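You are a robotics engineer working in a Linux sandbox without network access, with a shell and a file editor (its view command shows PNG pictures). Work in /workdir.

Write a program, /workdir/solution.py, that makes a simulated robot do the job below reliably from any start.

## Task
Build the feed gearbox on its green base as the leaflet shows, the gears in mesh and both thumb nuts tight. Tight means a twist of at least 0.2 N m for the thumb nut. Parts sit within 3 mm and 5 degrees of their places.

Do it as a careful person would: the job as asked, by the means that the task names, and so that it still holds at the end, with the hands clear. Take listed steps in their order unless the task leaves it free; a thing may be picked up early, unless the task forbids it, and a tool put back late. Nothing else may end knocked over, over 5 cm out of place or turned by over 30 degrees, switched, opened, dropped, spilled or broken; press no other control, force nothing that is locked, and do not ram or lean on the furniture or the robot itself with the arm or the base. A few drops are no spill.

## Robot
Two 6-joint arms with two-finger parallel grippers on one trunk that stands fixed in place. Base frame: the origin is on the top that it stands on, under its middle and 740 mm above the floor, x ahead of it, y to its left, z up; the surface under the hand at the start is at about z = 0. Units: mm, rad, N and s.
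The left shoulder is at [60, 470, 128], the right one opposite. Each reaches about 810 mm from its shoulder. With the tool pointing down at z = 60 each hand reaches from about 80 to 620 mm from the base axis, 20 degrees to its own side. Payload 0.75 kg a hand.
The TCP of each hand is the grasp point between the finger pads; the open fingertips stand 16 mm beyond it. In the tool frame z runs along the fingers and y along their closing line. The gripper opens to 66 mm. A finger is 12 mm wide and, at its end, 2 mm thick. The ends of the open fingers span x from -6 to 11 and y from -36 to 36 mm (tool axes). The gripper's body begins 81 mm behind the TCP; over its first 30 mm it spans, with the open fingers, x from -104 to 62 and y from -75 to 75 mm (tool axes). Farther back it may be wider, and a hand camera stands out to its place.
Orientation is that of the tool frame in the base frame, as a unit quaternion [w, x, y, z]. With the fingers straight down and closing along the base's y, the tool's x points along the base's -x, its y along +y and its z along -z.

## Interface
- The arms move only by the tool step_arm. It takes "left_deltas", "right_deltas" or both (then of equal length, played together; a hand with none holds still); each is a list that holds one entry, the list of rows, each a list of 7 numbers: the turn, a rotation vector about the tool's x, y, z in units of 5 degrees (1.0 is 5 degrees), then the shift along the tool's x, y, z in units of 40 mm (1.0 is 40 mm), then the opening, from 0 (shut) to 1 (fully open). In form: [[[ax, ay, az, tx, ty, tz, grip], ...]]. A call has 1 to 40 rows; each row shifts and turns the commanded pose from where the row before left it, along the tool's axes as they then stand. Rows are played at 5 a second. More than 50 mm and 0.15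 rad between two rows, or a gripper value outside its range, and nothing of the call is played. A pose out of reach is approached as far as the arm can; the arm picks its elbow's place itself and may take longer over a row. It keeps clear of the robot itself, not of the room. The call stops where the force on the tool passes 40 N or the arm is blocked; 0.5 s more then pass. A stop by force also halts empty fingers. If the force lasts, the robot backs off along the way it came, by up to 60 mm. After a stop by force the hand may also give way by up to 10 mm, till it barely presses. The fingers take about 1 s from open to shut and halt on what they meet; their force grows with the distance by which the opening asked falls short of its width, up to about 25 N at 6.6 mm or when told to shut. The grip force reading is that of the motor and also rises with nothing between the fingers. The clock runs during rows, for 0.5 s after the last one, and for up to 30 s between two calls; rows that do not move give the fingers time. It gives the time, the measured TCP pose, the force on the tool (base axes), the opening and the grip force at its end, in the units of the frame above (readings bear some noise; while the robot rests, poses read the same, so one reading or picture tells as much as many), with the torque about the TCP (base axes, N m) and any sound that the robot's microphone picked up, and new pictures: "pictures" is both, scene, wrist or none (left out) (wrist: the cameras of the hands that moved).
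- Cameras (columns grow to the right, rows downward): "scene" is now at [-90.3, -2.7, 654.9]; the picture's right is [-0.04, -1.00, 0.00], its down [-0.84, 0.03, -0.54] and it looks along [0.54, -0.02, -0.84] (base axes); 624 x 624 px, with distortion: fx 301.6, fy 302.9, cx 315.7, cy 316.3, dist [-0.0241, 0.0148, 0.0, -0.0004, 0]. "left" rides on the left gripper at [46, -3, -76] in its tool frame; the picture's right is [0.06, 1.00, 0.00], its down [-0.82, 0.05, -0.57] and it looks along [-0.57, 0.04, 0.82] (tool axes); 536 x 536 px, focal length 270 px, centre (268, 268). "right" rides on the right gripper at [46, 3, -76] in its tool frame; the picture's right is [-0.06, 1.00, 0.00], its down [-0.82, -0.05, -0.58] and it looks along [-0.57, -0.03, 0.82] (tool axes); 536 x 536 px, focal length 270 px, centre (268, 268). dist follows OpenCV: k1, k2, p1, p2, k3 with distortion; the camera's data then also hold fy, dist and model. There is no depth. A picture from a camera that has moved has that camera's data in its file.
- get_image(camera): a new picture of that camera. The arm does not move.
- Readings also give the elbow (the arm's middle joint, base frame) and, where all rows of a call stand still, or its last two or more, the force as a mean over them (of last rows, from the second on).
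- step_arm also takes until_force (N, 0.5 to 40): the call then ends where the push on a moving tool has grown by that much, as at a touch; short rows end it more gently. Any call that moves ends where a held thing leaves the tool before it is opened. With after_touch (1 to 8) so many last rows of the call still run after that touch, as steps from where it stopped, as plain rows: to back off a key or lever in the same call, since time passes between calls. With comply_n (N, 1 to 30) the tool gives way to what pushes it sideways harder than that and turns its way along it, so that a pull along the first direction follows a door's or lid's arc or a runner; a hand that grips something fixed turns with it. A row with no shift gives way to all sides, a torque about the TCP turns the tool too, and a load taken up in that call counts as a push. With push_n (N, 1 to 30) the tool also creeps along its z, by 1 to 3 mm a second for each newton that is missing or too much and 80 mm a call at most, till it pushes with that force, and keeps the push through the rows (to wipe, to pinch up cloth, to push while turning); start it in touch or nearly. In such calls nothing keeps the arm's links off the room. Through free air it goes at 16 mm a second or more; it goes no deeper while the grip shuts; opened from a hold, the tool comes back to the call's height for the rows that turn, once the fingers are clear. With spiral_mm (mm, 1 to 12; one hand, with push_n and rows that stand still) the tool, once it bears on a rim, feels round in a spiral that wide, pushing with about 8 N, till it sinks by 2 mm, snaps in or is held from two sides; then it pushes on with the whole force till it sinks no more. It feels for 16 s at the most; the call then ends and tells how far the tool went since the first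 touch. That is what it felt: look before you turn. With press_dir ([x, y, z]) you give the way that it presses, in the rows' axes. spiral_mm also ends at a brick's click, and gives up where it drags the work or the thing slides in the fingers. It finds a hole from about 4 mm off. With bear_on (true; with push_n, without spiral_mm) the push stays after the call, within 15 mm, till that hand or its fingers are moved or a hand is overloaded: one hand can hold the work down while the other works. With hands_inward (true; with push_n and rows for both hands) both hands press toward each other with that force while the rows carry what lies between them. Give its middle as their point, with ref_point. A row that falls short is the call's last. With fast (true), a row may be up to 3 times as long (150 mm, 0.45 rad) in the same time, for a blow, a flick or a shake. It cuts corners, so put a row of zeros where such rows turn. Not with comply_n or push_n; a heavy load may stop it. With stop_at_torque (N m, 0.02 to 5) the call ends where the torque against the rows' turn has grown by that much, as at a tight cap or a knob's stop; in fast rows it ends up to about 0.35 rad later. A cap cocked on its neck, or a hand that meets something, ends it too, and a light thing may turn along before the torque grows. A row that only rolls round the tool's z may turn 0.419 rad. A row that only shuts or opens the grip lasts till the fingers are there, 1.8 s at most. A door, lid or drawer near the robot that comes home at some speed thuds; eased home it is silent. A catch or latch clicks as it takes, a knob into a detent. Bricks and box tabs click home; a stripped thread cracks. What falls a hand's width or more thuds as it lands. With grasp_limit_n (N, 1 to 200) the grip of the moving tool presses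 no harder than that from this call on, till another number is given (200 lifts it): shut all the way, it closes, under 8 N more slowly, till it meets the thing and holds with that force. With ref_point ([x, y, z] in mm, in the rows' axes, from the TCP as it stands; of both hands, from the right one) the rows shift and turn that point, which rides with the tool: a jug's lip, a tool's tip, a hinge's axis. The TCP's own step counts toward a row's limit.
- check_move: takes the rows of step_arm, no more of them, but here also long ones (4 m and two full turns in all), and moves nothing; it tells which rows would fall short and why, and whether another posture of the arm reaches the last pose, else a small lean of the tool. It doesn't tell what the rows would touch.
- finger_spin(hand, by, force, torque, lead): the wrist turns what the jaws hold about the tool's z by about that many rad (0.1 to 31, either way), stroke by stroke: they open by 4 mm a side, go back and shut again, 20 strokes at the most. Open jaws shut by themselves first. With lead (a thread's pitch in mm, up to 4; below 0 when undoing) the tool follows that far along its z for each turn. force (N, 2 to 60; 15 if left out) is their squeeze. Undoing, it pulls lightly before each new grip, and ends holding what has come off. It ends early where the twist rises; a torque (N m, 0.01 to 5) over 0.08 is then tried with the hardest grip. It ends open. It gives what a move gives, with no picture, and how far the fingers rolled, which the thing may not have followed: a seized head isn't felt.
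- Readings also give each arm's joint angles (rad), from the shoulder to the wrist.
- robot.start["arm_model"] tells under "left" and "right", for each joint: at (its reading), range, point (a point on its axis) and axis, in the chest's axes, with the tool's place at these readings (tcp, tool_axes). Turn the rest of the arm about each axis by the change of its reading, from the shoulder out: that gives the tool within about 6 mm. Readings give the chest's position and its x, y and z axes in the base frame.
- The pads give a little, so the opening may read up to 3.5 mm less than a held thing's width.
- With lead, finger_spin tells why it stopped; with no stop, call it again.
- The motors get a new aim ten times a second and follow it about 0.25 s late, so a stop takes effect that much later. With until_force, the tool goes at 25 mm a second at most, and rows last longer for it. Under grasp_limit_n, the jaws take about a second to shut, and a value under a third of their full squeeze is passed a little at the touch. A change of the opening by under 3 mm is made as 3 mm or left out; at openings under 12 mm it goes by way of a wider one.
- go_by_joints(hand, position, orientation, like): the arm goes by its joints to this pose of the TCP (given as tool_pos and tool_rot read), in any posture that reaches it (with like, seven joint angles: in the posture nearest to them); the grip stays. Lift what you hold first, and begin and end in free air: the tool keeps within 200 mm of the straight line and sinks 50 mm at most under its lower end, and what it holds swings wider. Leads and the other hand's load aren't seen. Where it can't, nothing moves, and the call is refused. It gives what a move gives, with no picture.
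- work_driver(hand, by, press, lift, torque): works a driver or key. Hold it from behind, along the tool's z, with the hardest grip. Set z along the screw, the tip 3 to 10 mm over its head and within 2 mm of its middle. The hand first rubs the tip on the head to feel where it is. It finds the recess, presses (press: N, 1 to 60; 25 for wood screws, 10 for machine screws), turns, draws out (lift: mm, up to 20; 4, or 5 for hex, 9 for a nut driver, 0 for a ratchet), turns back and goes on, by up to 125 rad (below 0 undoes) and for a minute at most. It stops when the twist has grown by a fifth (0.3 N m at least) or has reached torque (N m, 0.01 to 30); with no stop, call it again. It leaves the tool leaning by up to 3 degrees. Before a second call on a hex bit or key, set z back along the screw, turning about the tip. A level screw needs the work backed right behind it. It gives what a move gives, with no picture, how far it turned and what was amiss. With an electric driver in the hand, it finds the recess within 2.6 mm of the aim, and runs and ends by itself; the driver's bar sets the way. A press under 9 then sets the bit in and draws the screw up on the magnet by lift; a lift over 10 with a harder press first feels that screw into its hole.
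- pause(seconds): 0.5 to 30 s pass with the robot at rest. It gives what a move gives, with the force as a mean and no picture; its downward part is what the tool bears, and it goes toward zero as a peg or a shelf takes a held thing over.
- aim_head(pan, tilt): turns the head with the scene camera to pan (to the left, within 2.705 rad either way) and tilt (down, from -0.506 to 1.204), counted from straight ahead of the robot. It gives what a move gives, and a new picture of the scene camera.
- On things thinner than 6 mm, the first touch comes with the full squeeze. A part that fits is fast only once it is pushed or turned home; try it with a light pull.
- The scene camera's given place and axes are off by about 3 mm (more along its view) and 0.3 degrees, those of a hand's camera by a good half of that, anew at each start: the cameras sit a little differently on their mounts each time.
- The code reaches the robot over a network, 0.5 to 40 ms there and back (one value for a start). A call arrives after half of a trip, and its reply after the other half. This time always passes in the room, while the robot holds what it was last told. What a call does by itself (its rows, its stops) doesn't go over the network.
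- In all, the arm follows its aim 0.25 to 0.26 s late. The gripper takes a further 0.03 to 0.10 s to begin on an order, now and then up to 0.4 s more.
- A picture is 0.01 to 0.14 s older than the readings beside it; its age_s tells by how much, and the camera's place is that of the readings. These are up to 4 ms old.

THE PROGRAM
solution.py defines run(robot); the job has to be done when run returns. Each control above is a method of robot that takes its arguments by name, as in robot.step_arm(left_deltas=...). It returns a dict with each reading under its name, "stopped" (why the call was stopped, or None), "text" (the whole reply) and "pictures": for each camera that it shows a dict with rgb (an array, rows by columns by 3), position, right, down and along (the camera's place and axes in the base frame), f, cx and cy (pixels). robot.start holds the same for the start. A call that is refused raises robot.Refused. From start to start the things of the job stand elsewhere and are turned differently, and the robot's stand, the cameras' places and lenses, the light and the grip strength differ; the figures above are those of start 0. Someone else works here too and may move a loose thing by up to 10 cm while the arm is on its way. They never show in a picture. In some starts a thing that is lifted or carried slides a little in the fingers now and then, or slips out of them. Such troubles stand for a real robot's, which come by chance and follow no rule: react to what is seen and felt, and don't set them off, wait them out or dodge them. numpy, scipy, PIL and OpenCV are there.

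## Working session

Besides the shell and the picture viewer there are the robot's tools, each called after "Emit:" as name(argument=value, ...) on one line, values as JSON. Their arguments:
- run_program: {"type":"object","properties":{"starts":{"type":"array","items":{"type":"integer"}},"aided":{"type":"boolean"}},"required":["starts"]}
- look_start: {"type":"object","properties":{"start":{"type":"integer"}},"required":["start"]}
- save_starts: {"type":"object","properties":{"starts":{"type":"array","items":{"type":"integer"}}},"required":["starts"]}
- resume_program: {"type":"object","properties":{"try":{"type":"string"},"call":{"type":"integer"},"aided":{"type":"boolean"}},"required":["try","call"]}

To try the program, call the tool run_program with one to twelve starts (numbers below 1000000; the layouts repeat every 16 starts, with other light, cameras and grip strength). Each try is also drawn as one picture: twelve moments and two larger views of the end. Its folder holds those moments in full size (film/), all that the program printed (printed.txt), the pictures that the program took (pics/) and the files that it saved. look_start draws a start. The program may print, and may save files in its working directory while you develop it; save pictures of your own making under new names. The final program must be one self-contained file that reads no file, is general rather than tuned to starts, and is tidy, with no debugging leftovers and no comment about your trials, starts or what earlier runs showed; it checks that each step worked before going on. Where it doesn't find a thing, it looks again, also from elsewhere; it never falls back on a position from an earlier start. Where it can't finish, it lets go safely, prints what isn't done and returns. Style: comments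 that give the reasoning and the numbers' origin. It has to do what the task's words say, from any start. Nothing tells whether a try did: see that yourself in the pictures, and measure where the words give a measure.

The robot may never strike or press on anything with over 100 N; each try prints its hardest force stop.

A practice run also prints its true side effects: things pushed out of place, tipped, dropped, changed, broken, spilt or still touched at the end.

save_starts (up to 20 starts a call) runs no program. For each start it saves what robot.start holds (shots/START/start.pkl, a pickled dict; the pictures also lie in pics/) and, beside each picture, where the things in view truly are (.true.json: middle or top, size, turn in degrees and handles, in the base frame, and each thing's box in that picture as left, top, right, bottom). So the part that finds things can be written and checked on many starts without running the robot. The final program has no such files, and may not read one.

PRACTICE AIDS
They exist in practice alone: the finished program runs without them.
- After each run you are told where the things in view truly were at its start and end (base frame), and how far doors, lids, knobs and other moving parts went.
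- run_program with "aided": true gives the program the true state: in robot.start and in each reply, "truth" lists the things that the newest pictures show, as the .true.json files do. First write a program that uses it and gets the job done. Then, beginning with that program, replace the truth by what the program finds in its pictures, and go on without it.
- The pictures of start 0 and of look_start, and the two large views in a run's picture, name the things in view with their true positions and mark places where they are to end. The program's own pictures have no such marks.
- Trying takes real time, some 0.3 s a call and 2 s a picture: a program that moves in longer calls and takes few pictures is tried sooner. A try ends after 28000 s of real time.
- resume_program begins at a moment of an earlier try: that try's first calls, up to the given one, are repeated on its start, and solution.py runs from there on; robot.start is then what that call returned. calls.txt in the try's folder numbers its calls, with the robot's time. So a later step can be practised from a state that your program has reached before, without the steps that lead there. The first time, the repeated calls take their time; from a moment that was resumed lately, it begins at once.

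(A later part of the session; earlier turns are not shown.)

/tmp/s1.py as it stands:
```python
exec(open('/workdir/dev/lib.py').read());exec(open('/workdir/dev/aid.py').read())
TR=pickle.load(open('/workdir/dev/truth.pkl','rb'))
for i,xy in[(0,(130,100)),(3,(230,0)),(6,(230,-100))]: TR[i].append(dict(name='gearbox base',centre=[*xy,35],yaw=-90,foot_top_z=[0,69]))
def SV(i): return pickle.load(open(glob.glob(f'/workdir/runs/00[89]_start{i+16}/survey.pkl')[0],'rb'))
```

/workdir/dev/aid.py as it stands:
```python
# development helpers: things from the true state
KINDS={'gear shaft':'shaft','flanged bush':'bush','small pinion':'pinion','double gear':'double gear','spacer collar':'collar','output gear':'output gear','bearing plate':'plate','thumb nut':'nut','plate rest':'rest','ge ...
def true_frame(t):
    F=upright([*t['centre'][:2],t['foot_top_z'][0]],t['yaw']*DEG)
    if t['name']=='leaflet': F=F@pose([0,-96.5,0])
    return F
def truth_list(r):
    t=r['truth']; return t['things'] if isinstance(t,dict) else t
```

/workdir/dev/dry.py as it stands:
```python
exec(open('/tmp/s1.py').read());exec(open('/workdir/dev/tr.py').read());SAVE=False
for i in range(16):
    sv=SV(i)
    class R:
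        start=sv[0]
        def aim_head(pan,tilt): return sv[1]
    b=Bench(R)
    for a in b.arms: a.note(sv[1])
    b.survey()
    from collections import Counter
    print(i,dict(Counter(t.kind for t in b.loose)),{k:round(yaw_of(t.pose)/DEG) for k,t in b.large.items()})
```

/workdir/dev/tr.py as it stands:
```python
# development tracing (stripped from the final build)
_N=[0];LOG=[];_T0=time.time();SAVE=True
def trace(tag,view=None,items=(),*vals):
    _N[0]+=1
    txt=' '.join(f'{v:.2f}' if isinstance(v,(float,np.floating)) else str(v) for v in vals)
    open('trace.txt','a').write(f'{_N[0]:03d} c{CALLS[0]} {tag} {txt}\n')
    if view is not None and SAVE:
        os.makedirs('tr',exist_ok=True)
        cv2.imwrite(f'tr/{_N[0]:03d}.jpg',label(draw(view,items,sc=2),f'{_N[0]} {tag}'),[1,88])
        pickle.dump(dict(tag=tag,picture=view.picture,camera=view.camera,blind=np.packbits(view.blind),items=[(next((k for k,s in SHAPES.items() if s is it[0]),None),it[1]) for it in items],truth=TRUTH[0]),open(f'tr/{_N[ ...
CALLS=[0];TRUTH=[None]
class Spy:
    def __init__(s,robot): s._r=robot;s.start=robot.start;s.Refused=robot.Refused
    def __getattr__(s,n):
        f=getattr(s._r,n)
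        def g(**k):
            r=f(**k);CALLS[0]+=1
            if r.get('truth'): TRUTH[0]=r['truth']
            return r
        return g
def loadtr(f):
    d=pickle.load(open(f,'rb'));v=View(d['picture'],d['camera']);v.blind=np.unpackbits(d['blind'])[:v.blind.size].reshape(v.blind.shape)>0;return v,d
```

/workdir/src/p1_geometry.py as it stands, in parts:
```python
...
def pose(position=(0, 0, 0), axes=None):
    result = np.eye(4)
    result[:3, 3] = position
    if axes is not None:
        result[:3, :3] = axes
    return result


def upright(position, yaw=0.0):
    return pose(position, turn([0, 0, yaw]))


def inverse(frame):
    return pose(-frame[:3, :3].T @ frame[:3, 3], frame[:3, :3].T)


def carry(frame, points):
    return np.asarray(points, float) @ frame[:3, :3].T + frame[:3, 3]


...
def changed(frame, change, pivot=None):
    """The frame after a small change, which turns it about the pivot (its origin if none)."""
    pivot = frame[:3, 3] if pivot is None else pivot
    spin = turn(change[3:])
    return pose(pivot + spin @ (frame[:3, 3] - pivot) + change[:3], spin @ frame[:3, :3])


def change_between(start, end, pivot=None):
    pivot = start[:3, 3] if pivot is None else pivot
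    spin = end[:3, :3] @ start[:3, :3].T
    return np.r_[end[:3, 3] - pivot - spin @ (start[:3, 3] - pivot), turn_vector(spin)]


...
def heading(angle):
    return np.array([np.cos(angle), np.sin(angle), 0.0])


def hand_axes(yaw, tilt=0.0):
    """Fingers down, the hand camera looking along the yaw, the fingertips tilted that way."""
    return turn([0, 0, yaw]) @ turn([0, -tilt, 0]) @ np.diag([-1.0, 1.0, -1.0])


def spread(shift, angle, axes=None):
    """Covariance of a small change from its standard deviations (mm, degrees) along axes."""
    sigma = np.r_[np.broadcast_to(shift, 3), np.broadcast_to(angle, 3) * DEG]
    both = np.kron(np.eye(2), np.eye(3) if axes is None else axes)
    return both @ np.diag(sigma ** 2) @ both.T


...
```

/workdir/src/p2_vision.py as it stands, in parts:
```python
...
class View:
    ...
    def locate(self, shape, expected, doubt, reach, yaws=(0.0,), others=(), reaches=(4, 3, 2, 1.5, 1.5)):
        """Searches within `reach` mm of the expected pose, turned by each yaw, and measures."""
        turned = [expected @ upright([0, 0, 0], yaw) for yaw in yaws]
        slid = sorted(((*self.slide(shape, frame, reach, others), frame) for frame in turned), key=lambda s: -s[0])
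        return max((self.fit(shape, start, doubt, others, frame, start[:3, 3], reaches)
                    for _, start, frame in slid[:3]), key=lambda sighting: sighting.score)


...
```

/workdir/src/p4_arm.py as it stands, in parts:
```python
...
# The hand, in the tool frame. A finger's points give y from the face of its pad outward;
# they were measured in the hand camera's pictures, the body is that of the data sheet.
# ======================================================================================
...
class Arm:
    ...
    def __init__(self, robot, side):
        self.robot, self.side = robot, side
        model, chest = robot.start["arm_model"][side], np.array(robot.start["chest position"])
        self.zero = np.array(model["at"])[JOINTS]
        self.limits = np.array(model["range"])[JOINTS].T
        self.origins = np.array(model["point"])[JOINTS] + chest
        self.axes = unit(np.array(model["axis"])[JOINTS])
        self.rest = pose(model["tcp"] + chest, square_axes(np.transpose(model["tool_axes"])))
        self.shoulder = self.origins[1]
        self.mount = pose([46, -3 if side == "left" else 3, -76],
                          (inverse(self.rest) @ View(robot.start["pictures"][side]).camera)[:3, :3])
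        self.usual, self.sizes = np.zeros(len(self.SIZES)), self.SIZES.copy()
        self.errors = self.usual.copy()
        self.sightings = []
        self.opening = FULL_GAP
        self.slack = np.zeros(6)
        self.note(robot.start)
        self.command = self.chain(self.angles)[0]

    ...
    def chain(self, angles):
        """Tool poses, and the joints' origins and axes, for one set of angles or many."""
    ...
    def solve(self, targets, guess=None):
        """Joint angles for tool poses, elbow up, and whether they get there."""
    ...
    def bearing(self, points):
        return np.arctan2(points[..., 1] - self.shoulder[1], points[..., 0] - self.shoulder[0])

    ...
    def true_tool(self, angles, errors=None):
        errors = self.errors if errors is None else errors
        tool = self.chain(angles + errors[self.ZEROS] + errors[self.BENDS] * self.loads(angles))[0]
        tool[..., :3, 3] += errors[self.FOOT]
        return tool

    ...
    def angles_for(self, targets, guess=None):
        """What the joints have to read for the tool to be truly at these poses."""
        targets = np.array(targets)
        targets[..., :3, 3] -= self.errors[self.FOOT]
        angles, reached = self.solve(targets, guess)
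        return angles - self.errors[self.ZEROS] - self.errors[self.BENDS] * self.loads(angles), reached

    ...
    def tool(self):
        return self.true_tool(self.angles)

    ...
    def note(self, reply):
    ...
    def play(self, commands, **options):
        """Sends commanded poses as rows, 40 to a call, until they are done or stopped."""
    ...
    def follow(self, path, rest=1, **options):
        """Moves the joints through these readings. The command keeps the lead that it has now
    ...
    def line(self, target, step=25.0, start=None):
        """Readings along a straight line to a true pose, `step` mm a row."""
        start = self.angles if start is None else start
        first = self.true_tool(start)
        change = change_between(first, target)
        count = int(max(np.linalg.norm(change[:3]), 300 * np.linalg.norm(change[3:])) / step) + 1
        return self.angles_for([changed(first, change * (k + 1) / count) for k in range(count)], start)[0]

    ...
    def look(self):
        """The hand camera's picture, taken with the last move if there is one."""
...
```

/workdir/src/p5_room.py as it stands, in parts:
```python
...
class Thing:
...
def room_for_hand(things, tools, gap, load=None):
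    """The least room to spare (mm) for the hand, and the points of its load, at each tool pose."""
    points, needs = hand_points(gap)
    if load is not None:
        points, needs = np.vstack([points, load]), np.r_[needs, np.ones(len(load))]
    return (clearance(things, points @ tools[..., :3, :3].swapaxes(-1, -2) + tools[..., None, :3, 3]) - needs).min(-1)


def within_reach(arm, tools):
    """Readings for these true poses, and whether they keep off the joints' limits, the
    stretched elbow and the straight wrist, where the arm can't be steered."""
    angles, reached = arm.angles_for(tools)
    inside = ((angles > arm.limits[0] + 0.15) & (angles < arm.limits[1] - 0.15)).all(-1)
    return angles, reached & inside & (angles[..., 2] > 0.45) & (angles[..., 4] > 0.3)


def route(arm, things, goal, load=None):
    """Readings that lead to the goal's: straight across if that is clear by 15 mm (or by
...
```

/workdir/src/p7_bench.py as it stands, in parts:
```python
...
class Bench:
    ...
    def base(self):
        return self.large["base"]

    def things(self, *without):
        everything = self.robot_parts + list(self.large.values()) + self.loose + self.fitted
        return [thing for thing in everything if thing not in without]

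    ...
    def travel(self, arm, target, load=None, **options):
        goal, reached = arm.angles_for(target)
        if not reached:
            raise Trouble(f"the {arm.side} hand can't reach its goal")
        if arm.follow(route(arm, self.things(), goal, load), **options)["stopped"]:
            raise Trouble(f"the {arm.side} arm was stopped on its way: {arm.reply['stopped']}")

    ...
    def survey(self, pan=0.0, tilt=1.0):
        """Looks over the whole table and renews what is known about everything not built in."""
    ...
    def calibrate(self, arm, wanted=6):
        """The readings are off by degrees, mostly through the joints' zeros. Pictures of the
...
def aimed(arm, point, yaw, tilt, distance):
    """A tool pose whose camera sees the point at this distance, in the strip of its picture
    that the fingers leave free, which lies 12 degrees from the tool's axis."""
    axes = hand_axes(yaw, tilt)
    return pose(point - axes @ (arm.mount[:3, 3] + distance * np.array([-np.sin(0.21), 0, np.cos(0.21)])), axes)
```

```bash
cd /workdir; cat > /tmp/c1.py <<'EOF'
exec(open('/tmp/s1.py').read())
out={}
for st in(20,21):
    D=pickle.load(open(f'/workdir/runs/010_start{st}/cal.pkl','rb'))
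    class R: start=D['start']
    tr=[(KINDS[t['name']],true_frame(t)) for t in TR[st%16]]
    W=D['base']@inverse([F for k,F in tr if k=='base'][0])
    for side in('left','right'):
        a=Arm(R,side);a.errors,a.usual,a.sizes,a.sightings=D['arms'][side]
        rows=[]
        for d in D['data']:
            if d['side']!=side: continue
            a.angles=d['angles'];a.gap=d['gap'];a.reply={'pictures':{side:d['picture']}};v=a.look()
            k,F=min(tr,key=lambda t:np.linalg.norm((W@t[1])[:3,3]-d['pose'][:3,3])+(99 if t[0] in('rest','board','rack') else 0));F=W@F
            if k=='plate' : pass
            s=v.locate(SHAPES[k],F,spread(8,2),10)
            rows.append(dict(k=k,F=F,s=s,camera=v.camera,angles=d['angles'],slack=d['slack'],e0=d['e0'],e1=d['e1']))
        out[st,side]=(D['start']['arm_model'],D['arms'][side],rows)
        e0=np.array([r['e0'] for r in rows]);e1=np.array([r['e1'] for r in rows])
        print(st,side,len(rows),'move err rms',np.sqrt((e0**2).mean(0))*[1,1,1,57,57,57],np.sqrt((e1**2).mean(0))*[1,1,1,57,57,57])
        for k in SHAPES:
            rr=[r for r in rows if r['k']==k]
            if rr:
                ch=np.array([change_between(r['F'],r['s'].pose) for r in rr])*[1,1,1,57,57,57]
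                print('   ',k,len(rr),'score',round(min(r['s'].score for r in rr),2),ch.mean(0)[:3],np.sqrt((ch**2).mean(0)))
for v in out.values():
    for r in v[2]: r['s']=r['s'].__dict__
pickle.dump(out,open('/tmp/cal.pkl','wb'))
EOF
python3 /tmp/c1.py
```

```text
20 left 17 move err rms [2.88 2.03 2.85 0.73 0.54 0.25] [1.62 1.19 1.07 0.25 0.18 0.28]
    base 5 score 0.84 [-0.03 -0.22  0.43] [0.15 0.33 0.54 0.3  0.55 0.1 ]
    plate 2 score 0.96 [-0.73 -0.93 -1.39] [0.74 0.94 1.4  0.25 3.37 0.37]
    collar 2 score 0.97 [-0.75 -0.69  4.19] [0.76 0.69 4.25 1.72 2.31 0.  ]
    bush 6 score 0.83 [ 0.95 -0.76 -1.04] [1.09 0.81 1.4  0.79 1.84 0.  ]
    nut 2 score 0.68 [-0.94 -0.08  3.27] [0.97 0.37 4.18 1.26 0.34 0.  ]
20 right 19 move err rms [2.42 1.48 1.89 0.5  0.37 0.28] [0.97 0.88 0.96 0.21 0.2  0.24]
    base 5 score 0.75 [-0.13 -0.23  0.63] [0.24 0.4  0.71 0.32 0.28 0.19]
    plate 2 score 0.94 [ 0.13 -0.13 -2.01] [0.14 0.2  2.08 0.23 0.63 0.33]
    double gear 2 score 0.8 [-0.9  -0.75 -3.92] [0.9  0.8  3.92 0.12 0.27 0.24]
    pinion 2 score 0.76 [-0.95 -1.83 -6.39] [1.   1.83 6.43 1.29 1.03 0.62]
    output gear 2 score 0.58 [-0.54 -0.57 -4.17] [0.59 0.63 4.21 0.12 0.24 0.64]
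    collar 2 score 0.95 [ 0.39 -1.64  2.09] [0.41 1.65 2.66 0.81 0.79 0.  ]
    nut 4 score 0.74 [-0.29 -1.24  0.76] [0.59 1.45 2.19 0.79 0.54 0.  ]
21 left 19 move err rms [2.26 1.31 4.57 0.59 0.54 0.4 ] [2.26 1.12 1.61 0.2  0.22 0.28]
    base 5 score 0.86 [-0.24 -0.03 -0.08] [0.31 0.19 0.23 0.12 0.41 0.08]
    plate 2 score 0.96 [ 0.32  0.8  -1.43] [0.38 0.97 1.44 0.59 1.38 0.12]
    pinion 2 score 0.65 [-1.29  1.21 -2.94] [1.35 1.21 3.14 1.   2.56 0.76]
    output gear 2 score 0.68 [ 1.56 -0.68 -2.67] [1.58 0.68 2.67 0.67 1.13 0.32]
    bush 6 score 0.84 [-1.79  0.21 -1.75] [1.93 0.53 2.07 0.7  1.08 0.  ]
    nut 2 score 0.75 [-0.02  1.6  -0.01] [0.19 1.6  0.45 1.17 0.38 0.  ]
21 right 21 move err rms [1.93 2.03 3.59 0.81 0.65 0.26] [1.21 0.65 1.28 0.21 0.2  0.22]
    base 5 score 0.81 [-0.12 -0.09  0.09] [0.17 0.29 0.29 0.25 0.4  0.09]
    plate 2 score 0.93 [0.66 0.74 0.51] [0.74 0.91 1.01 0.38 0.73 0.07]
    double gear 2 score 0.66 [ 2.99 -2.23 -0.45] [2.99 2.24 0.5  0.54 0.47 0.35]
    output gear 2 score 0.64 [ 1.76 -1.71 -1.93] [1.79 1.72 1.96 0.46 0.49 0.4 ]
    collar 4 score 0.0 [-1.8  -7.85  0.98] [ 4.71 14.34  1.38  0.34  0.44  0.  ]
    bush 2 score 0.87 [-1.97  0.6  -3.67] [1.97 0.61 3.67 0.58 0.76 0.01]
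    nut 4 score 0.65 [1.7  1.66 5.97] [1.98 1.74 6.16 1.74 1.77 0.  ]
```

```bash
cd /workdir; cat > dev/fake.py <<'EOF'
exec(open('/tmp/s1.py').read());exec(open('/workdir/dev/tr.py').read());SAVE=False
def bench(i):
    sv=SV(i)
    class R:
        start=sv[0]
        def aim_head(pan,tilt): return sv[1]
    b=Bench(R)
    for a in b.arms: a.note(sv[1])
    b.survey(); return b
EOF
cp /tmp/s1.py dev/s1.py; sed -i 's#/tmp/s1.py#/workdir/dev/s1.py#' dev/fake.py dev/dry.py
cat > /tmp/r1.py <<'EOF'
exec(open('/workdir/dev/fake.py').read())
rng=np.random.default_rng(0);n=0;bad=0;t0=time.time()
for i in(1,11,6,0,15):
    b=bench(i)
    for a in b.arms:
        for it in range(16):
            t=rng.choice([b.base]*5+[b.large['plate']]*2+b.loose);c=t.pose[:3,3]+15*UP
            tools=np.array([aimed(a,c,a.bearing(c)+y*DEG,ti*DEG,rng.choice([160,230,340])) for y in range(-150,151,30) for ti in(-15,0,15,30)])
            q,ok=within_reach(a,tools);ok&=room_for_hand(b.things(),tools,66)>15
            if not ok.any(): continue
            g=q[rng.choice(np.flatnonzero(ok))];n+=1
            try: route(a,b.things(),g)
            except Trouble:
                bad+=1;p=a.arc(a.angles,g);T=a.true_tool(p)
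                print(i,a.side,a.tool[:3,3],a.true_tool(g)[:3,3],a.angles[5],g[5],[(t.kind,round(room_for_hand([t],T,66).min())) for t in b.things() if room_for_hand([t],T,66).min()<12][:3])
            a.angles=g
print(n,bad,time.time()-t0)
EOF
python3 /tmp/r1.py | tail -20
```

```text
135 0 9.58104157447815
```

```bash
cd /workdir; cut -c1-250 runs/010_start27/trace.txt | tail -2; cat > /tmp/r2.py <<'EOF'
exec(open('/workdir/dev/fake.py').read())
for i in range(16):
  b=bench(i)
  for a in b.arms:
    c=carry(b.base.pose,[0,0,20])
    tools=np.array([aimed(a,c,a.bearing(c)+y*DEG,ti*DEG,d) for y in range(-120,121,15) for ti in(-15,0,15,30) for d in(320,360)])
    q,ok=within_reach(a,tools);ok&=room_for_hand(b.things(),tools,66)>30
    q=q[ok];rng=np.random.default_rng(0);bad=0
    for k in range(6):
        a.angles=q[rng.integers(len(q))];g=q[rng.integers(len(q))]
        try: route(a,b.things(),g)
        except Trouble:
            bad+=1;p=a.arc(a.angles,g);T=a.true_tool(p)
            if i in(11,1): print(i,a.side,a.tool[:3,3],a.true_tool(g)[:3,3],a.angles[5],g[5],[(t.kind,round(room_for_hand([t],T,66).min())) for t in b.things() if room_for_hand([t],T,66).min()<12][:3])
    print(i,a.side,len(q),bad,end=' | ')
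EOF
python3 /tmp/r2.py | tail
```

```text
002 c6 calibrate left 0.85 [-17.18 -19.94   0.89  -2.42   3.    -2.31] [-0.09 -0.14  1.71] 0.97
003 c7 calibrate left 0.80 [-0.71  0.08  2.45 -0.25 -0.73  0.04] [-0.1  -0.22  1.84] 0.96
0 left 97 0 | 0 right 18 0 | 1 left 57 0 | 1 right 70 0 | 2 left 103 0 | 2 right 24 0 | 3 left 62 0 | 3 right 60 0 | 4 left 105 0 | 4 right 24 0 | 5 left 58 0 | 5 right 62 0 | 6 left 24 0 | 6 right 105 0 | 7 left 57 0 | 7 right 62 0 | 8 left 59 0 | 8 right 57 0 | 9 left 93 0 | 9 right 34 0 | 10 left 57 0 | 10 right 64 0 | 11 left 64 0 | 11 right 58 0 | 12 left 57 0 | 12 right 61 0 | 13 left 105 0 | 13 right 24 0 | 14 left 24 0 | 14 right 105 0 | 15 left 84 0 | 15 right 28 0 | 
```

```bash
cd /workdir; cat > /tmp/r2.py <<'EOF'
exec(open('/workdir/dev/fake.py').read())
b=bench(11);a=b.arms[0];c=carry(b.base.pose,[0,0,20])
Q=[]
for ds,m in(((320,360),30),((230,270),20)):
    tools=np.array([aimed(a,c,a.bearing(c)+y*DEG,ti*DEG,d) for y in range(-120,121,15) for ti in(-15,0,15,30) for d in ds])
    q,ok=within_reach(a,tools);ok&=room_for_hand(b.things(),tools,66)>m;Q.append(q[ok])
print(Q[1].min(0),Q[1].max(0))
n=0
for g in Q[1]:
    a.angles=Q[0][len(Q[0])//2]
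    try: route(a,b.things(),g)
    except Trouble:
        p=a.arc(a.angles,g);T=a.true_tool(p);n+=1
        if n<5: print(a.tool[:3,3],a.true_tool(g)[:3,3],a.angles,g,[(t.kind,round(room_for_hand([t],T,66).min())) for t in b.things() if room_for_hand([t],T,66).min()<12][:3])
print(n,len(Q[1]))
EOF
python3 /tmp/r2.py | tail
```

```text
[ 0.81 -0.18  0.5  -0.48  0.67 -2.18] [1.54 0.87 2.03 0.54 1.98 2.19]
0 103
```

```bash
cd /workdir; cat > solution.py <<'EOF'
for f in('lib','aid','tr'): exec(open(f'/workdir/dev/{f}.py').read())
_route=route
def route(arm,things,goal,load=None):
    try: return _route(arm,things,goal,load)
    except Trouble:
        pickle.dump(dict(start=arm.robot.start,side=arm.side,errors=arm.errors,angles=arm.angles,goal=goal,things=[(t.kind,t.pose) for t in things]),open('fail.pkl','wb')); print('route failed'); return arm.arc(arm.angles,goal)
def run(robot):
    robot=Spy(robot);b=Bench(robot);b.survey();data=[]
    rng=np.random.default_rng(0)
    for a in b.arms: b.calibrate(a)
    a=b.arms[0]
    def rec(tag,plan=None):
        data.append(dict(tag=tag,angles=a.angles,cmd=a.solve(a.command,a.angles)[0],slack=a.slack,plan=plan,r={k:v for k,v in a.reply.items() if k not in('pictures','text')}))
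    for r,az in((230,0.3),(400,0.15),(540,0.1)):
        T0=pose(a.shoulder*[1,1,0]+r*heading(az)+60*UP,hand_axes(az))
        b.travel(a,T0);rec('travel')
        for k in range(14):
            T=changed(T0,np.r_[rng.normal(0,1.5,3),rng.normal(0,.4,3)*DEG])
            for j in range(2):
                p=a.line(T);a.follow(p,rest=1 if k%2 else 3);rec('small',p[-1])
            if k%4==0: a.note(robot.pause(seconds=3));rec('pause')
    pickle.dump(dict(data=data,start=robot.start,errors=a.errors),open('fr.pkl','wb'))
EOF
```

```text
(no output)
```

Emit:
run_program(starts=[27])

```text
start 27: the program ran to its end; ended at 224 s after 118 calls; force stops 0; side effects: none; picture: runs/011_start27/film.png
truly, at the start (base frame, mm): gear shaft middle [280.0, 317.0, 38.0], turned -103.0 degrees; flanged bush middle [217.0, 332.0, 30.0], turned -103.0 degrees; gear shaft middle [267.0, 263.0, 38.0], turned -103.0 degrees; flanged bush middle [205.0, 277.0, 30.0], turned -103.0 degrees; gear shaft middle [254.0, 208.0, 38.0], turned -103.0 degrees; flanged bush middle [192.0, 223.0, 30.0], turned -103.0 degrees; small pinion middle [377.0, -232.0, 13.0], turned 33.0 degrees; double gear middle [51.0, -224.0, 13.0], turned -12.0 degrees; spacer collar middle [35.0, -154.0, 7.0], turned 130.0 degrees; output gear middle [250.0, -275.0, 16.0], turned -99.0 degrees; bearing plate middle [346.0, -6.0, 25.0], turned -83.0 degrees; thumb nut middle [427.0, -317.0, 9.0], turned 115.0 degrees; thumb nut middle [247.0, -414.0, 9.0], turned 48.0 degrees; gearbox base middle [230.0, 0.0, 35.0], turned -90.0 degrees; plate rest middle [346.0, -6.0, 10.0], turned -83.0 degrees; gear board middle [260.0, -250.0, 5.0], turned -90.0 degrees
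truly, at the end (base frame, mm): gear shaft middle [280.0, 317.0, 38.0], turned -103.0 degrees; flanged bush middle [217.0, 332.0, 30.0], turned -103.0 degrees; gear shaft middle [267.0, 263.0, 38.0], turned -103.0 degrees; flanged bush middle [205.0, 277.0, 30.0], turned -103.0 degrees; gear shaft middle [254.0, 208.0, 38.0], turned -103.0 degrees; flanged bush middle [192.0, 223.0, 30.0], turned -103.0 degrees; small pinion middle [377.0, -232.0, 13.0], turned 33.0 degrees; double gear middle [51.0, -224.0, 13.0], turned -12.0 degrees; spacer collar middle [35.0, -154.0, 7.0], turned 130.0 degrees; output gear middle [250.0, -275.0, 16.0], turned -99.0 degrees; bearing plate middle [346.0, -6.0, 25.0], turned -83.0 degrees; thumb nut middle [427.0, -317.0, 9.0], turned 115.0 degrees; thumb nut middle [247.0, -414.0, 9.0], turned 48.0 degrees; gear board middle [260.0, -250.0, 5.0], turned -90.0 degrees
route failed
```

```bash
cd /workdir; cat > /tmp/r3.py <<'EOF'
exec(open('/workdir/dev/lib.py').read())
d=pickle.load(open('/workdir/runs/011_start27/fail.pkl','rb'))
class R: start=d['start']
a=Arm(R,d['side']);a.errors=d['errors'];a.angles=d['angles'];g=d['goal'];th=[Thing(*t) for t in d['things']]
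print(a.angles,g,a.tool[:3,3],a.true_tool(g)[:3,3],room_for_hand(th,a.true_tool(np.array([a.angles,g])),66))
print(a.angles_for(a.true_tool(np.array([a.angles,g])),np.array([a.angles,g])))
D=pickle.load(open('/workdir/runs/011_start27/fr.pkl','rb'))['data']
for lo in(0,66):
  for p,e in list(zip(D,D[1:]))[lo:lo+11]:
    f=lambda x:np.round(x*1e3,1)
    if e['tag']=='small': print('plan',f(e['plan']-p['angles']),'got',f(e['angles']-p['angles']),'lag',f(e['cmd']-e['angles']))
    else: print(e['tag'],' '*38,f(e['angles']-p['angles']),'lag',f(e['cmd']-e['angles']))
EOF
python3 /tmp/r3.py
```

```text
[ 1.6  -0.15  1.85 -0.39  1.09  1.02] [ 1.53  0.87  0.54 -0.41  1.95  1.98] [126.19  94.69 213.46] [160.59 -37.88 148.04] [32.   25.59]
(array([[ 1.6 , -0.15,  1.85, -0.39,  1.09,  1.02],
       [ 1.53,  0.87,  0.54, -0.41,  1.95,  1.98]]), array([ True,  True]))
plan [-11.5 -16.7   4.3  -5.2   7.    0.5] got [-12.4 -18.5   5.9  -2.7  12.6   0.1] lag [ -0.2 -12.9  -7.5 -32.6   9.   21.1]
plan [ 0.9  1.8 -1.6 -2.5 -5.6  0.4] got [ 0.2  2.9 -2.5 -1.  -6.7  0.6] lag [  9.4  -1.9 -21.6 -34.1   6.1  20.9]
pause                                        [ 1.5  0.2 -2.9  0.3  0.7  1.4] lag [  7.9  -2.1 -18.7 -34.4   5.4  19.5]
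plan [-13.3  12.5  -0.9   9.7  -6.3 -23. ] got [-14.1   8.9   0.4   9.   -7.1 -28.1] lag [ -0.2   1.5 -19.9 -29.6   6.2  16.6]
plan [ 0.8  3.6 -1.3  0.7  0.8  5.1] got [-2.8  6.  -1.5  2.4  5.9  6.1] lag [ 12.3  -1.  -19.7 -31.3   5.   23.6]
plan [  6.7 -20.3  20.3  -6.2  -8.    2.4] got [  7.4 -20.5  23.1  -8.8 -18.5   3.9] lag [ 11.6 -12.9  -7.5 -32.8  11.6  22.1]
plan [-0.7  0.1 -2.8  2.5 10.5 -1.5] got [-0.8 -2.  -1.7  4.2 16.8 -4.7] lag [  2.7  -8.7 -23.5 -30.5   9.3  17.3]
plan [  9.7   9.8 -15.  -18.7  -5.2  27.2] got [ 11.6  13.  -17.9 -20.9  -9.1  27.9] lag [  9.8  -1.9 -20.6 -32.2   9.2  24.7]
plan [-1.9 -3.1  2.9  2.3  3.9 -0.7] got [ -6.   -2.    2.6   6.6   6.8 -13.7] lag [  4.9 -15.1  -5.4 -32.5  10.3  29.8]
plan [-1.9  6.2 -2.8 14.  -0.9 -4.4] got [ 1.8  5.8 -2.5  6.4  1.6  4.2] lag [  1.2  -2.6 -20.7 -24.9   3.8  21.1]
plan [-3.7  0.4 -0.3  7.6 -2.5 -8.6] got [ 0.  -0.7 -0.4  6.7 -6.   1.8] lag [ -2.5  -1.5 -20.5 -23.9   7.3  10.7]
plan [ -0.5  19.7 -44.    0.1  27.1  -1.2] got [ -0.7  26.8 -55.2   3.2  36.7  -3.3] lag [  0.2  -4.4 -16.1 -24.3   0.1   2.6]
plan [ 0.2 -7.1 11.2 -3.  -9.7  2.1] got [ -0.1  -3.6  12.9  -3.7 -13.7   1.8] lag [  2.8 -31.8  -2.9 -27.7   0.2  10.9]
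pause                                        [-0.4 -1.2  0.5 -0.   0.6  1.6] lag [  3.2 -30.6  -3.4 -27.6  -0.5   9.2]
plan [  5.1 -25.1  52.4  -4.3 -49.   -0.2] got [  7.2 -26.5  55.6  -8.4 -52.    0.6] lag [  6.8 -29.2  -6.6 -23.6   2.5   5.5]
plan [-2.1  1.4 -3.2  4.1  3.  -0.8] got [-0.4 -1.  -0.5  4.2  1.8 -3.2] lag [ -3.8  -6.  -24.2 -19.7   7.6   2.9]
plan [ -2.2   3.8 -15.9   7.6  24.2   5.8] got [ -3.    5.7 -26.9   9.   31.8   6.8] lag [ -3.   -4.9 -13.2 -21.2   0.1   9.9]
plan [ 0.8 -1.9 11.  -1.5 -7.6 -1. ] got [-0.2  0.4  2.2 -4.  -2.8  0.4] lag [  7.  -31.   10.6 -22.6  -8.7   0.5]
plan [ -7.  -11.   26.    5.7 -23.5 -22.8] got [ -5.9 -12.9  43.2   6.1 -39.2 -21.3] lag [ -3.1 -29.2  -6.6 -18.9   7.1  -1. ]
plan [ -1.1   1.9 -17.2  -0.3  15.8  -1.4] got [ -2.7   2.  -22.3   1.8  22.6  -3.7] lag [ -1.4  -5.5 -16.5 -25.    4.2   1.3]
plan [ 11.8  12.4 -14.6 -17.8   3.3  20.2] got [ 13.   10.6 -13.1 -17.3   0.3  20.6] lag [  6.3  -3.6 -18.  -25.5   7.2   8.9]
plan [-1.3  1.8 -1.5 -0.5  3.  -0.4] got [-1.2  6.  -9.4 -2.6 11.2 -0.3] lag [ -2.8  -7.9 -10.1 -23.4  -1.    3.3]
```

```bash
cd /workdir; cat > solution.py <<'EOF'
for f in('lib','aid','tr'): exec(open(f'/workdir/dev/{f}.py').read())
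def run(robot):
    robot=Spy(robot);b=Bench(robot);b.survey();data=[]
    a=b.arms[0]
    def rec(tag):
        data.append(dict(tag=tag,angles=a.angles,cmd=a.command,r={k:v for k,v in a.reply.items() if k not in('pictures',)}))
    T0=pose(a.shoulder*[1,1,0]+400*heading(.15)+90*UP,hand_axes(.15))
    b.travel(a,T0);rec('travel')
    a.note(robot.go_by_joints(hand='left',position=T0[:3,3].tolist(),orientation=np.roll(Rotation.from_matrix(T0[:3,:3]).as_quat(),1).tolist()));a.command=T0;rec('joints')
    for k in range(6): a.play([a.command]);rec('zero1')
    for k in range(4): a.play([a.command]*5);rec('zero5')
    for k in range(10): a.play([a.command@pose([0,0,1.5])]);rec('z')
    for k in range(8): a.play([a.command@pose([0,0,.3*(j+1)]) for j in range(5)]);rec('z5')
    for k in range(8): a.play([a.command@upright([0,0,0],.005)]);rec('roll')
    for k in range(8): a.play([a.command@pose([0,0,1.5])],until_force=10);rec('zuf')
    for k in range(8): a.play([a.command@pose([0,0,-1.5])]+[a.command@pose([0,0,-1.5])]*3);rec('zup')
    pickle.dump(dict(data=data,start=robot.start),open('fr.pkl','wb'))
EOF
cat > /tmp/r4.py <<'EOF'
exec(open('/workdir/dev/lib.py').read())
D=pickle.load(open(sys.argv[1]+'/fr.pkl','rb'))
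class R: start=D['start']
a=Arm(R,'left');D=D['data']
np.set_printoptions(precision=1)
for p,e in zip(D,D[1:]):
    T=a.chain(e['angles'])[0];d=change_between(a.chain(p['angles'])[0],T)
    print(e['tag'],np.r_[T[:3,:3].T@d[:3],T[:3,:3].T@d[3:]*1e3],'lag',(a.solve(e['cmd'],e['angles'])[0]-e['angles'])*1e3)
EOF
```

```text
(no output)
```

Emit:
run_program(starts=[27])

```text
start 27: the program ran to its end; ended at 65 s after 59 calls; force stops 0; side effects: none; picture: runs/012_start27/film.png
truly, at the start (base frame, mm): gear shaft middle [280.0, 317.0, 38.0], turned -103.0 degrees; flanged bush middle [217.0, 332.0, 30.0], turned -103.0 degrees; gear shaft middle [267.0, 263.0, 38.0], turned -103.0 degrees; flanged bush middle [205.0, 277.0, 30.0], turned -103.0 degrees; gear shaft middle [254.0, 208.0, 38.0], turned -103.0 degrees; flanged bush middle [192.0, 223.0, 30.0], turned -103.0 degrees; small pinion middle [377.0, -232.0, 13.0], turned 33.0 degrees; double gear middle [51.0, -224.0, 13.0], turned -12.0 degrees; spacer collar middle [35.0, -154.0, 7.0], turned 130.0 degrees; output gear middle [250.0, -275.0, 16.0], turned -99.0 degrees; bearing plate middle [346.0, -6.0, 25.0], turned -83.0 degrees; thumb nut middle [427.0, -317.0, 9.0], turned 115.0 degrees; thumb nut middle [247.0, -414.0, 9.0], turned 48.0 degrees; gearbox base middle [230.0, 0.0, 35.0], turned -90.0 degrees; plate rest middle [346.0, -6.0, 10.0], turned -83.0 degrees; gear board middle [260.0, -250.0, 5.0], turned -90.0 degrees
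truly, at the end (base frame, mm): gear shaft middle [280.0, 317.0, 38.0], turned -103.0 degrees; flanged bush middle [217.0, 332.0, 30.0], turned -103.0 degrees; gear shaft middle [267.0, 263.0, 38.0], turned -103.0 degrees; flanged bush middle [205.0, 277.0, 30.0], turned -103.0 degrees; gear shaft middle [254.0, 208.0, 38.0], turned -103.0 degrees; flanged bush middle [192.0, 223.0, 30.0], turned -103.0 degrees; small pinion middle [377.0, -232.0, 13.0], turned 33.0 degrees; double gear middle [51.0, -224.0, 13.0], turned -12.0 degrees; spacer collar middle [35.0, -154.0, 7.0], turned 130.0 degrees; output gear middle [250.0, -275.0, 16.0], turned -99.0 degrees; bearing plate middle [346.0, -6.0, 25.0], turned -83.0 degrees; thumb nut middle [427.0, -317.0, 9.0], turned 115.0 degrees; thumb nut middle [247.0, -414.0, 9.0], turned 48.0 degrees; gear board middle [260.0, -250.0, 5.0], turned -90.0 degrees; shaft board middle [236.0, 270.0, 10.0], turned -103.0 degrees
```

```bash
cd /workdir; python3 /tmp/r4.py runs/012_start27 | tr -s ' '
```

```text
joints [-0.3 3.6 0.1 -4. -0.3 -2. ] lag [ -5.7 -11.1 -1.7 0.8 2.8 -4.2]
zero1 [ 0.3 0. 0.2 -0.1 2. 0. ] lag [ -5.7 -11.7 -1.6 0.9 1.3 -4.2]
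zero1 [ 0.1 0.1 0.1 -0. 0. -0. ] lag [ -5.4 -11.6 -2.1 0.9 1.7 -3.9]
zero1 [ 0.1 0. 0.1 -0. 0. -0. ] lag [ -5.3 -11.4 -2.7 0.9 2.1 -3.9]
zero1 [ 0.3 -0.1 0. -0. 0. -0. ] lag [ -5.5 -10.5 -4.1 0.9 2.6 -4. ]
zero1 [ 0.1 0.1 0.1 -0. 0. -0. ] lag [ -5.2 -10.3 -4.6 0.9 3. -3.7]
zero1 [ 0.1 0. 0.1 -2.1 1.8 -0. ] lag [ -6.2 -11.3 -3.6 3.2 1.1 -5.7]
zero5 [0.2 0.1 0.1 0. 0. 0. ] lag [ -5.9 -10.9 -4.6 3.2 1.6 -5.4]
zero5 [0.2 0. 0.2 0. 0. 0. ] lag [ -5.8 -10.6 -5.8 3.2 2.5 -5.3]
zero5 [0.2 0.1 0.1 1.8 2.1 0. ] lag [ -4.6 -11.4 -4.9 1.2 0.4 -3.3]
zero5 [ 0.1 0. 0.2 -0. 0. -0. ] lag [ -4.6 -11.4 -5.7 1.2 1.1 -3.2]
z [-0.3 0.1 0.1 -1.8 -2.1 -0. ] lag [-5.3 -9.2 -3.7 3.2 -0.9 -4.8]
z [-0.5 0. 0.1 0.3 -4. -0. ] lag [-5.1 -6.5 -2.5 2.9 -0.8 -4.5]
z [-0.2 0.1 1. 0.1 -2. -0. ] lag [-4.9 -5.3 -2.4 2.8 -0.1 -4.2]
z [-0.3 -0. 0.7 0.1 -2. -0. ] lag [-4.9 -4. -1.5 2.6 -0.4 -4.2]
z [ 0.7 0.1 1.8 -0. -0. -0. ] lag [-4.7 -2.4 -5. 2.7 1.5 -4. ]
z [-0.4 -0.2 1.8 0. -0. 0. ] lag [-5.1 -3.9 -3.8 2.7 1.9 -4.4]
z [0.8 0.1 1.2 0. 0. 0. ] lag [-4.8 -1.2 -6.7 2.7 2.1 -4.1]
z [-0.5 0.2 1.2 -0. -0. -0. ] lag [-4.2 -2.4 -3.8 2.7 0.4 -3.5]
z [-0.2 -0.4 1.7 0. -0. 0. ] lag [-5.3 -3.4 -3.1 2.7 0.7 -4.6]
z [-0.5 0.3 1.5 0. 0. 0. ] lag [-4.5 -4.8 -1.1 2.7 0. -3.8]
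z5 [-0. -0. 2.2 -0. 0. -0. ] lag [-4.5 -5.8 -2.1 2.7 2.1 -3.8]
z5 [ 1.2 0.3 1.9 -0.1 2. 0. ] lag [-3.9 -4.2 -6. 2.9 2.4 -3.3]
z5 [-0.2 -0.2 0.9 -0. -0. -0. ] lag [-4.4 -3.9 -4.4 2.9 0.4 -3.9]
z5 [-0.6 -0.1 1.6 0.1 -2. -0. ] lag [-4.6 -4.6 -3.6 2.7 2.4 -4. ]
z5 [1.1 0.3 2.3 1.7 4.1 0. ] lag [-3. -4.9 -6.3 0.8 1.1 -1.6]
z5 [-0.4 -0.1 1.1 0. -0. 0. ] lag [-3.2 -5.4 -3.9 0.8 -0.6 -1.7]
z5 [-0.6 0.2 1.7 -0. 0. -0. ] lag [-2.6 -7.3 -1.8 0.8 -0.9 -1.2]
z5 [-0.2 -0.1 1.2 0.1 -2. 0. ] lag [-2.9 -6.3 -2.2 0.7 0.5 -1.4]
roll [ 0.2 0. 0.3 -0.1 2. 0. ] lag [-2.9 -7.3 -1.8 0.8 -0.9 -6.4]
roll [ 0.3 0. 0.1 -0.2 2. 6. ] lag [-2.8 -7.8 -1.5 1. -2.7 -5.5]
roll [ 0.1 0. -0.1 -0. 0. 0. ] lag [ -2.8 -7.3 -1.8 1. -2.8 -10.5]
roll [ 0.5 -0. 0.1 -2.2 1.8 10.1] lag [-4. -7.1 -2.6 3.5 -4.1 -7.7]
roll [-0.8 -0.2 0.2 0.2 -4. 6. ] lag [-4.4 -7.3 -2.9 3.2 0.5 -6.9]
roll [ 0.2 -0.1 0.6 2. 0.1 2. ] lag [-3.6 -7.7 -4.6 0.9 2.4 -8.1]
roll [ 0.3 0. 0.3 -0.3 4. 8. ] lag [-3.6 -9.7 -2.8 1.4 -1.5 -5.4]
roll [-0.5 0. 0.2 0.2 -4. 8.1] lag [-3.4 -9.1 -4.4 1. 3.5 -1.9]
zuf [ 0. -0.2 1.1 0.1 -2. 2. ] lag [-3.8 -7.3 -5.6 0.8 5. -0.2]
zuf [-0.2 0.1 0.4 -0. -0. -0. ] lag [-3.7 -6.2 -3.1 0.8 1.3 -0.1]
zuf [-0.3 -0. 1.5 0.1 -2. 0. ] lag [-3.7 -6. -3.4 0.6 3.5 0. ]
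zuf [-0.2 0.3 0.6 0. -0. -2. ] lag [-3. -5.3 -1.1 0.6 0.4 -1.3]
zuf [ 0. -0.1 1.1 0. 0. 0. ] lag [-3.2 -4.6 -0.6 0.6 -0.8 -1.6]
zuf [ 0.1 -0.2 1.8 0. -0. 0. ] lag [-3.7 -4.8 -1.5 0.6 0.3 -2. ]
zuf [-0.1 0.4 1.9 -0. -0. -0. ] lag [-2.7 -5.6 -1.7 0.6 1.4 -1. ]
zuf [ 0. -0.3 1.5 0.1 -2. 0. ] lag [-3.4 -4.4 -3.6 0.4 4. -1.6]
zup [ 0.7 0.4 0.7 -0.2 4. -0. ] lag [-2.6 -8.4 -5.9 0.9 6.4 -1. ]
zup [ 0.9 -0.3 0. -0.2 4. 0. ] lag [ -3.4 -10.4 -8.6 1.3 7.1 -2. ]
zup [ 1.3 0. -0.1 1.7 6.1 -0.1] lag [ -2.5 -12.5 -10.9 -0.4 5.3 -0.4]
zup [ 1. 0.2 -0.1 1.7 6.1 0. ] lag [ -1.1 -15.5 -11.8 -1.9 3. 1.7]
zup [ 0.8 -0. -0.3 -0.2 4. -0. ] lag [ -1.3 -17.3 -13.6 -1.5 2.6 1.4]
zup [ 0.3 0. -0.3 -0.1 2. -0. ] lag [ -1.2 -19.5 -14.9 -1.3 4.1 1.3]
zup [ 0.5 -0. -0.8 -0.2 4. -0. ] lag [ -1.5 -21.3 -14.8 -0.9 1.9 0.8]
zup [ 0.2 0. -0.4 -0. 0. -0. ] lag [ -1.4 -22.4 -17.3 -0.9 5.5 0.9]
```

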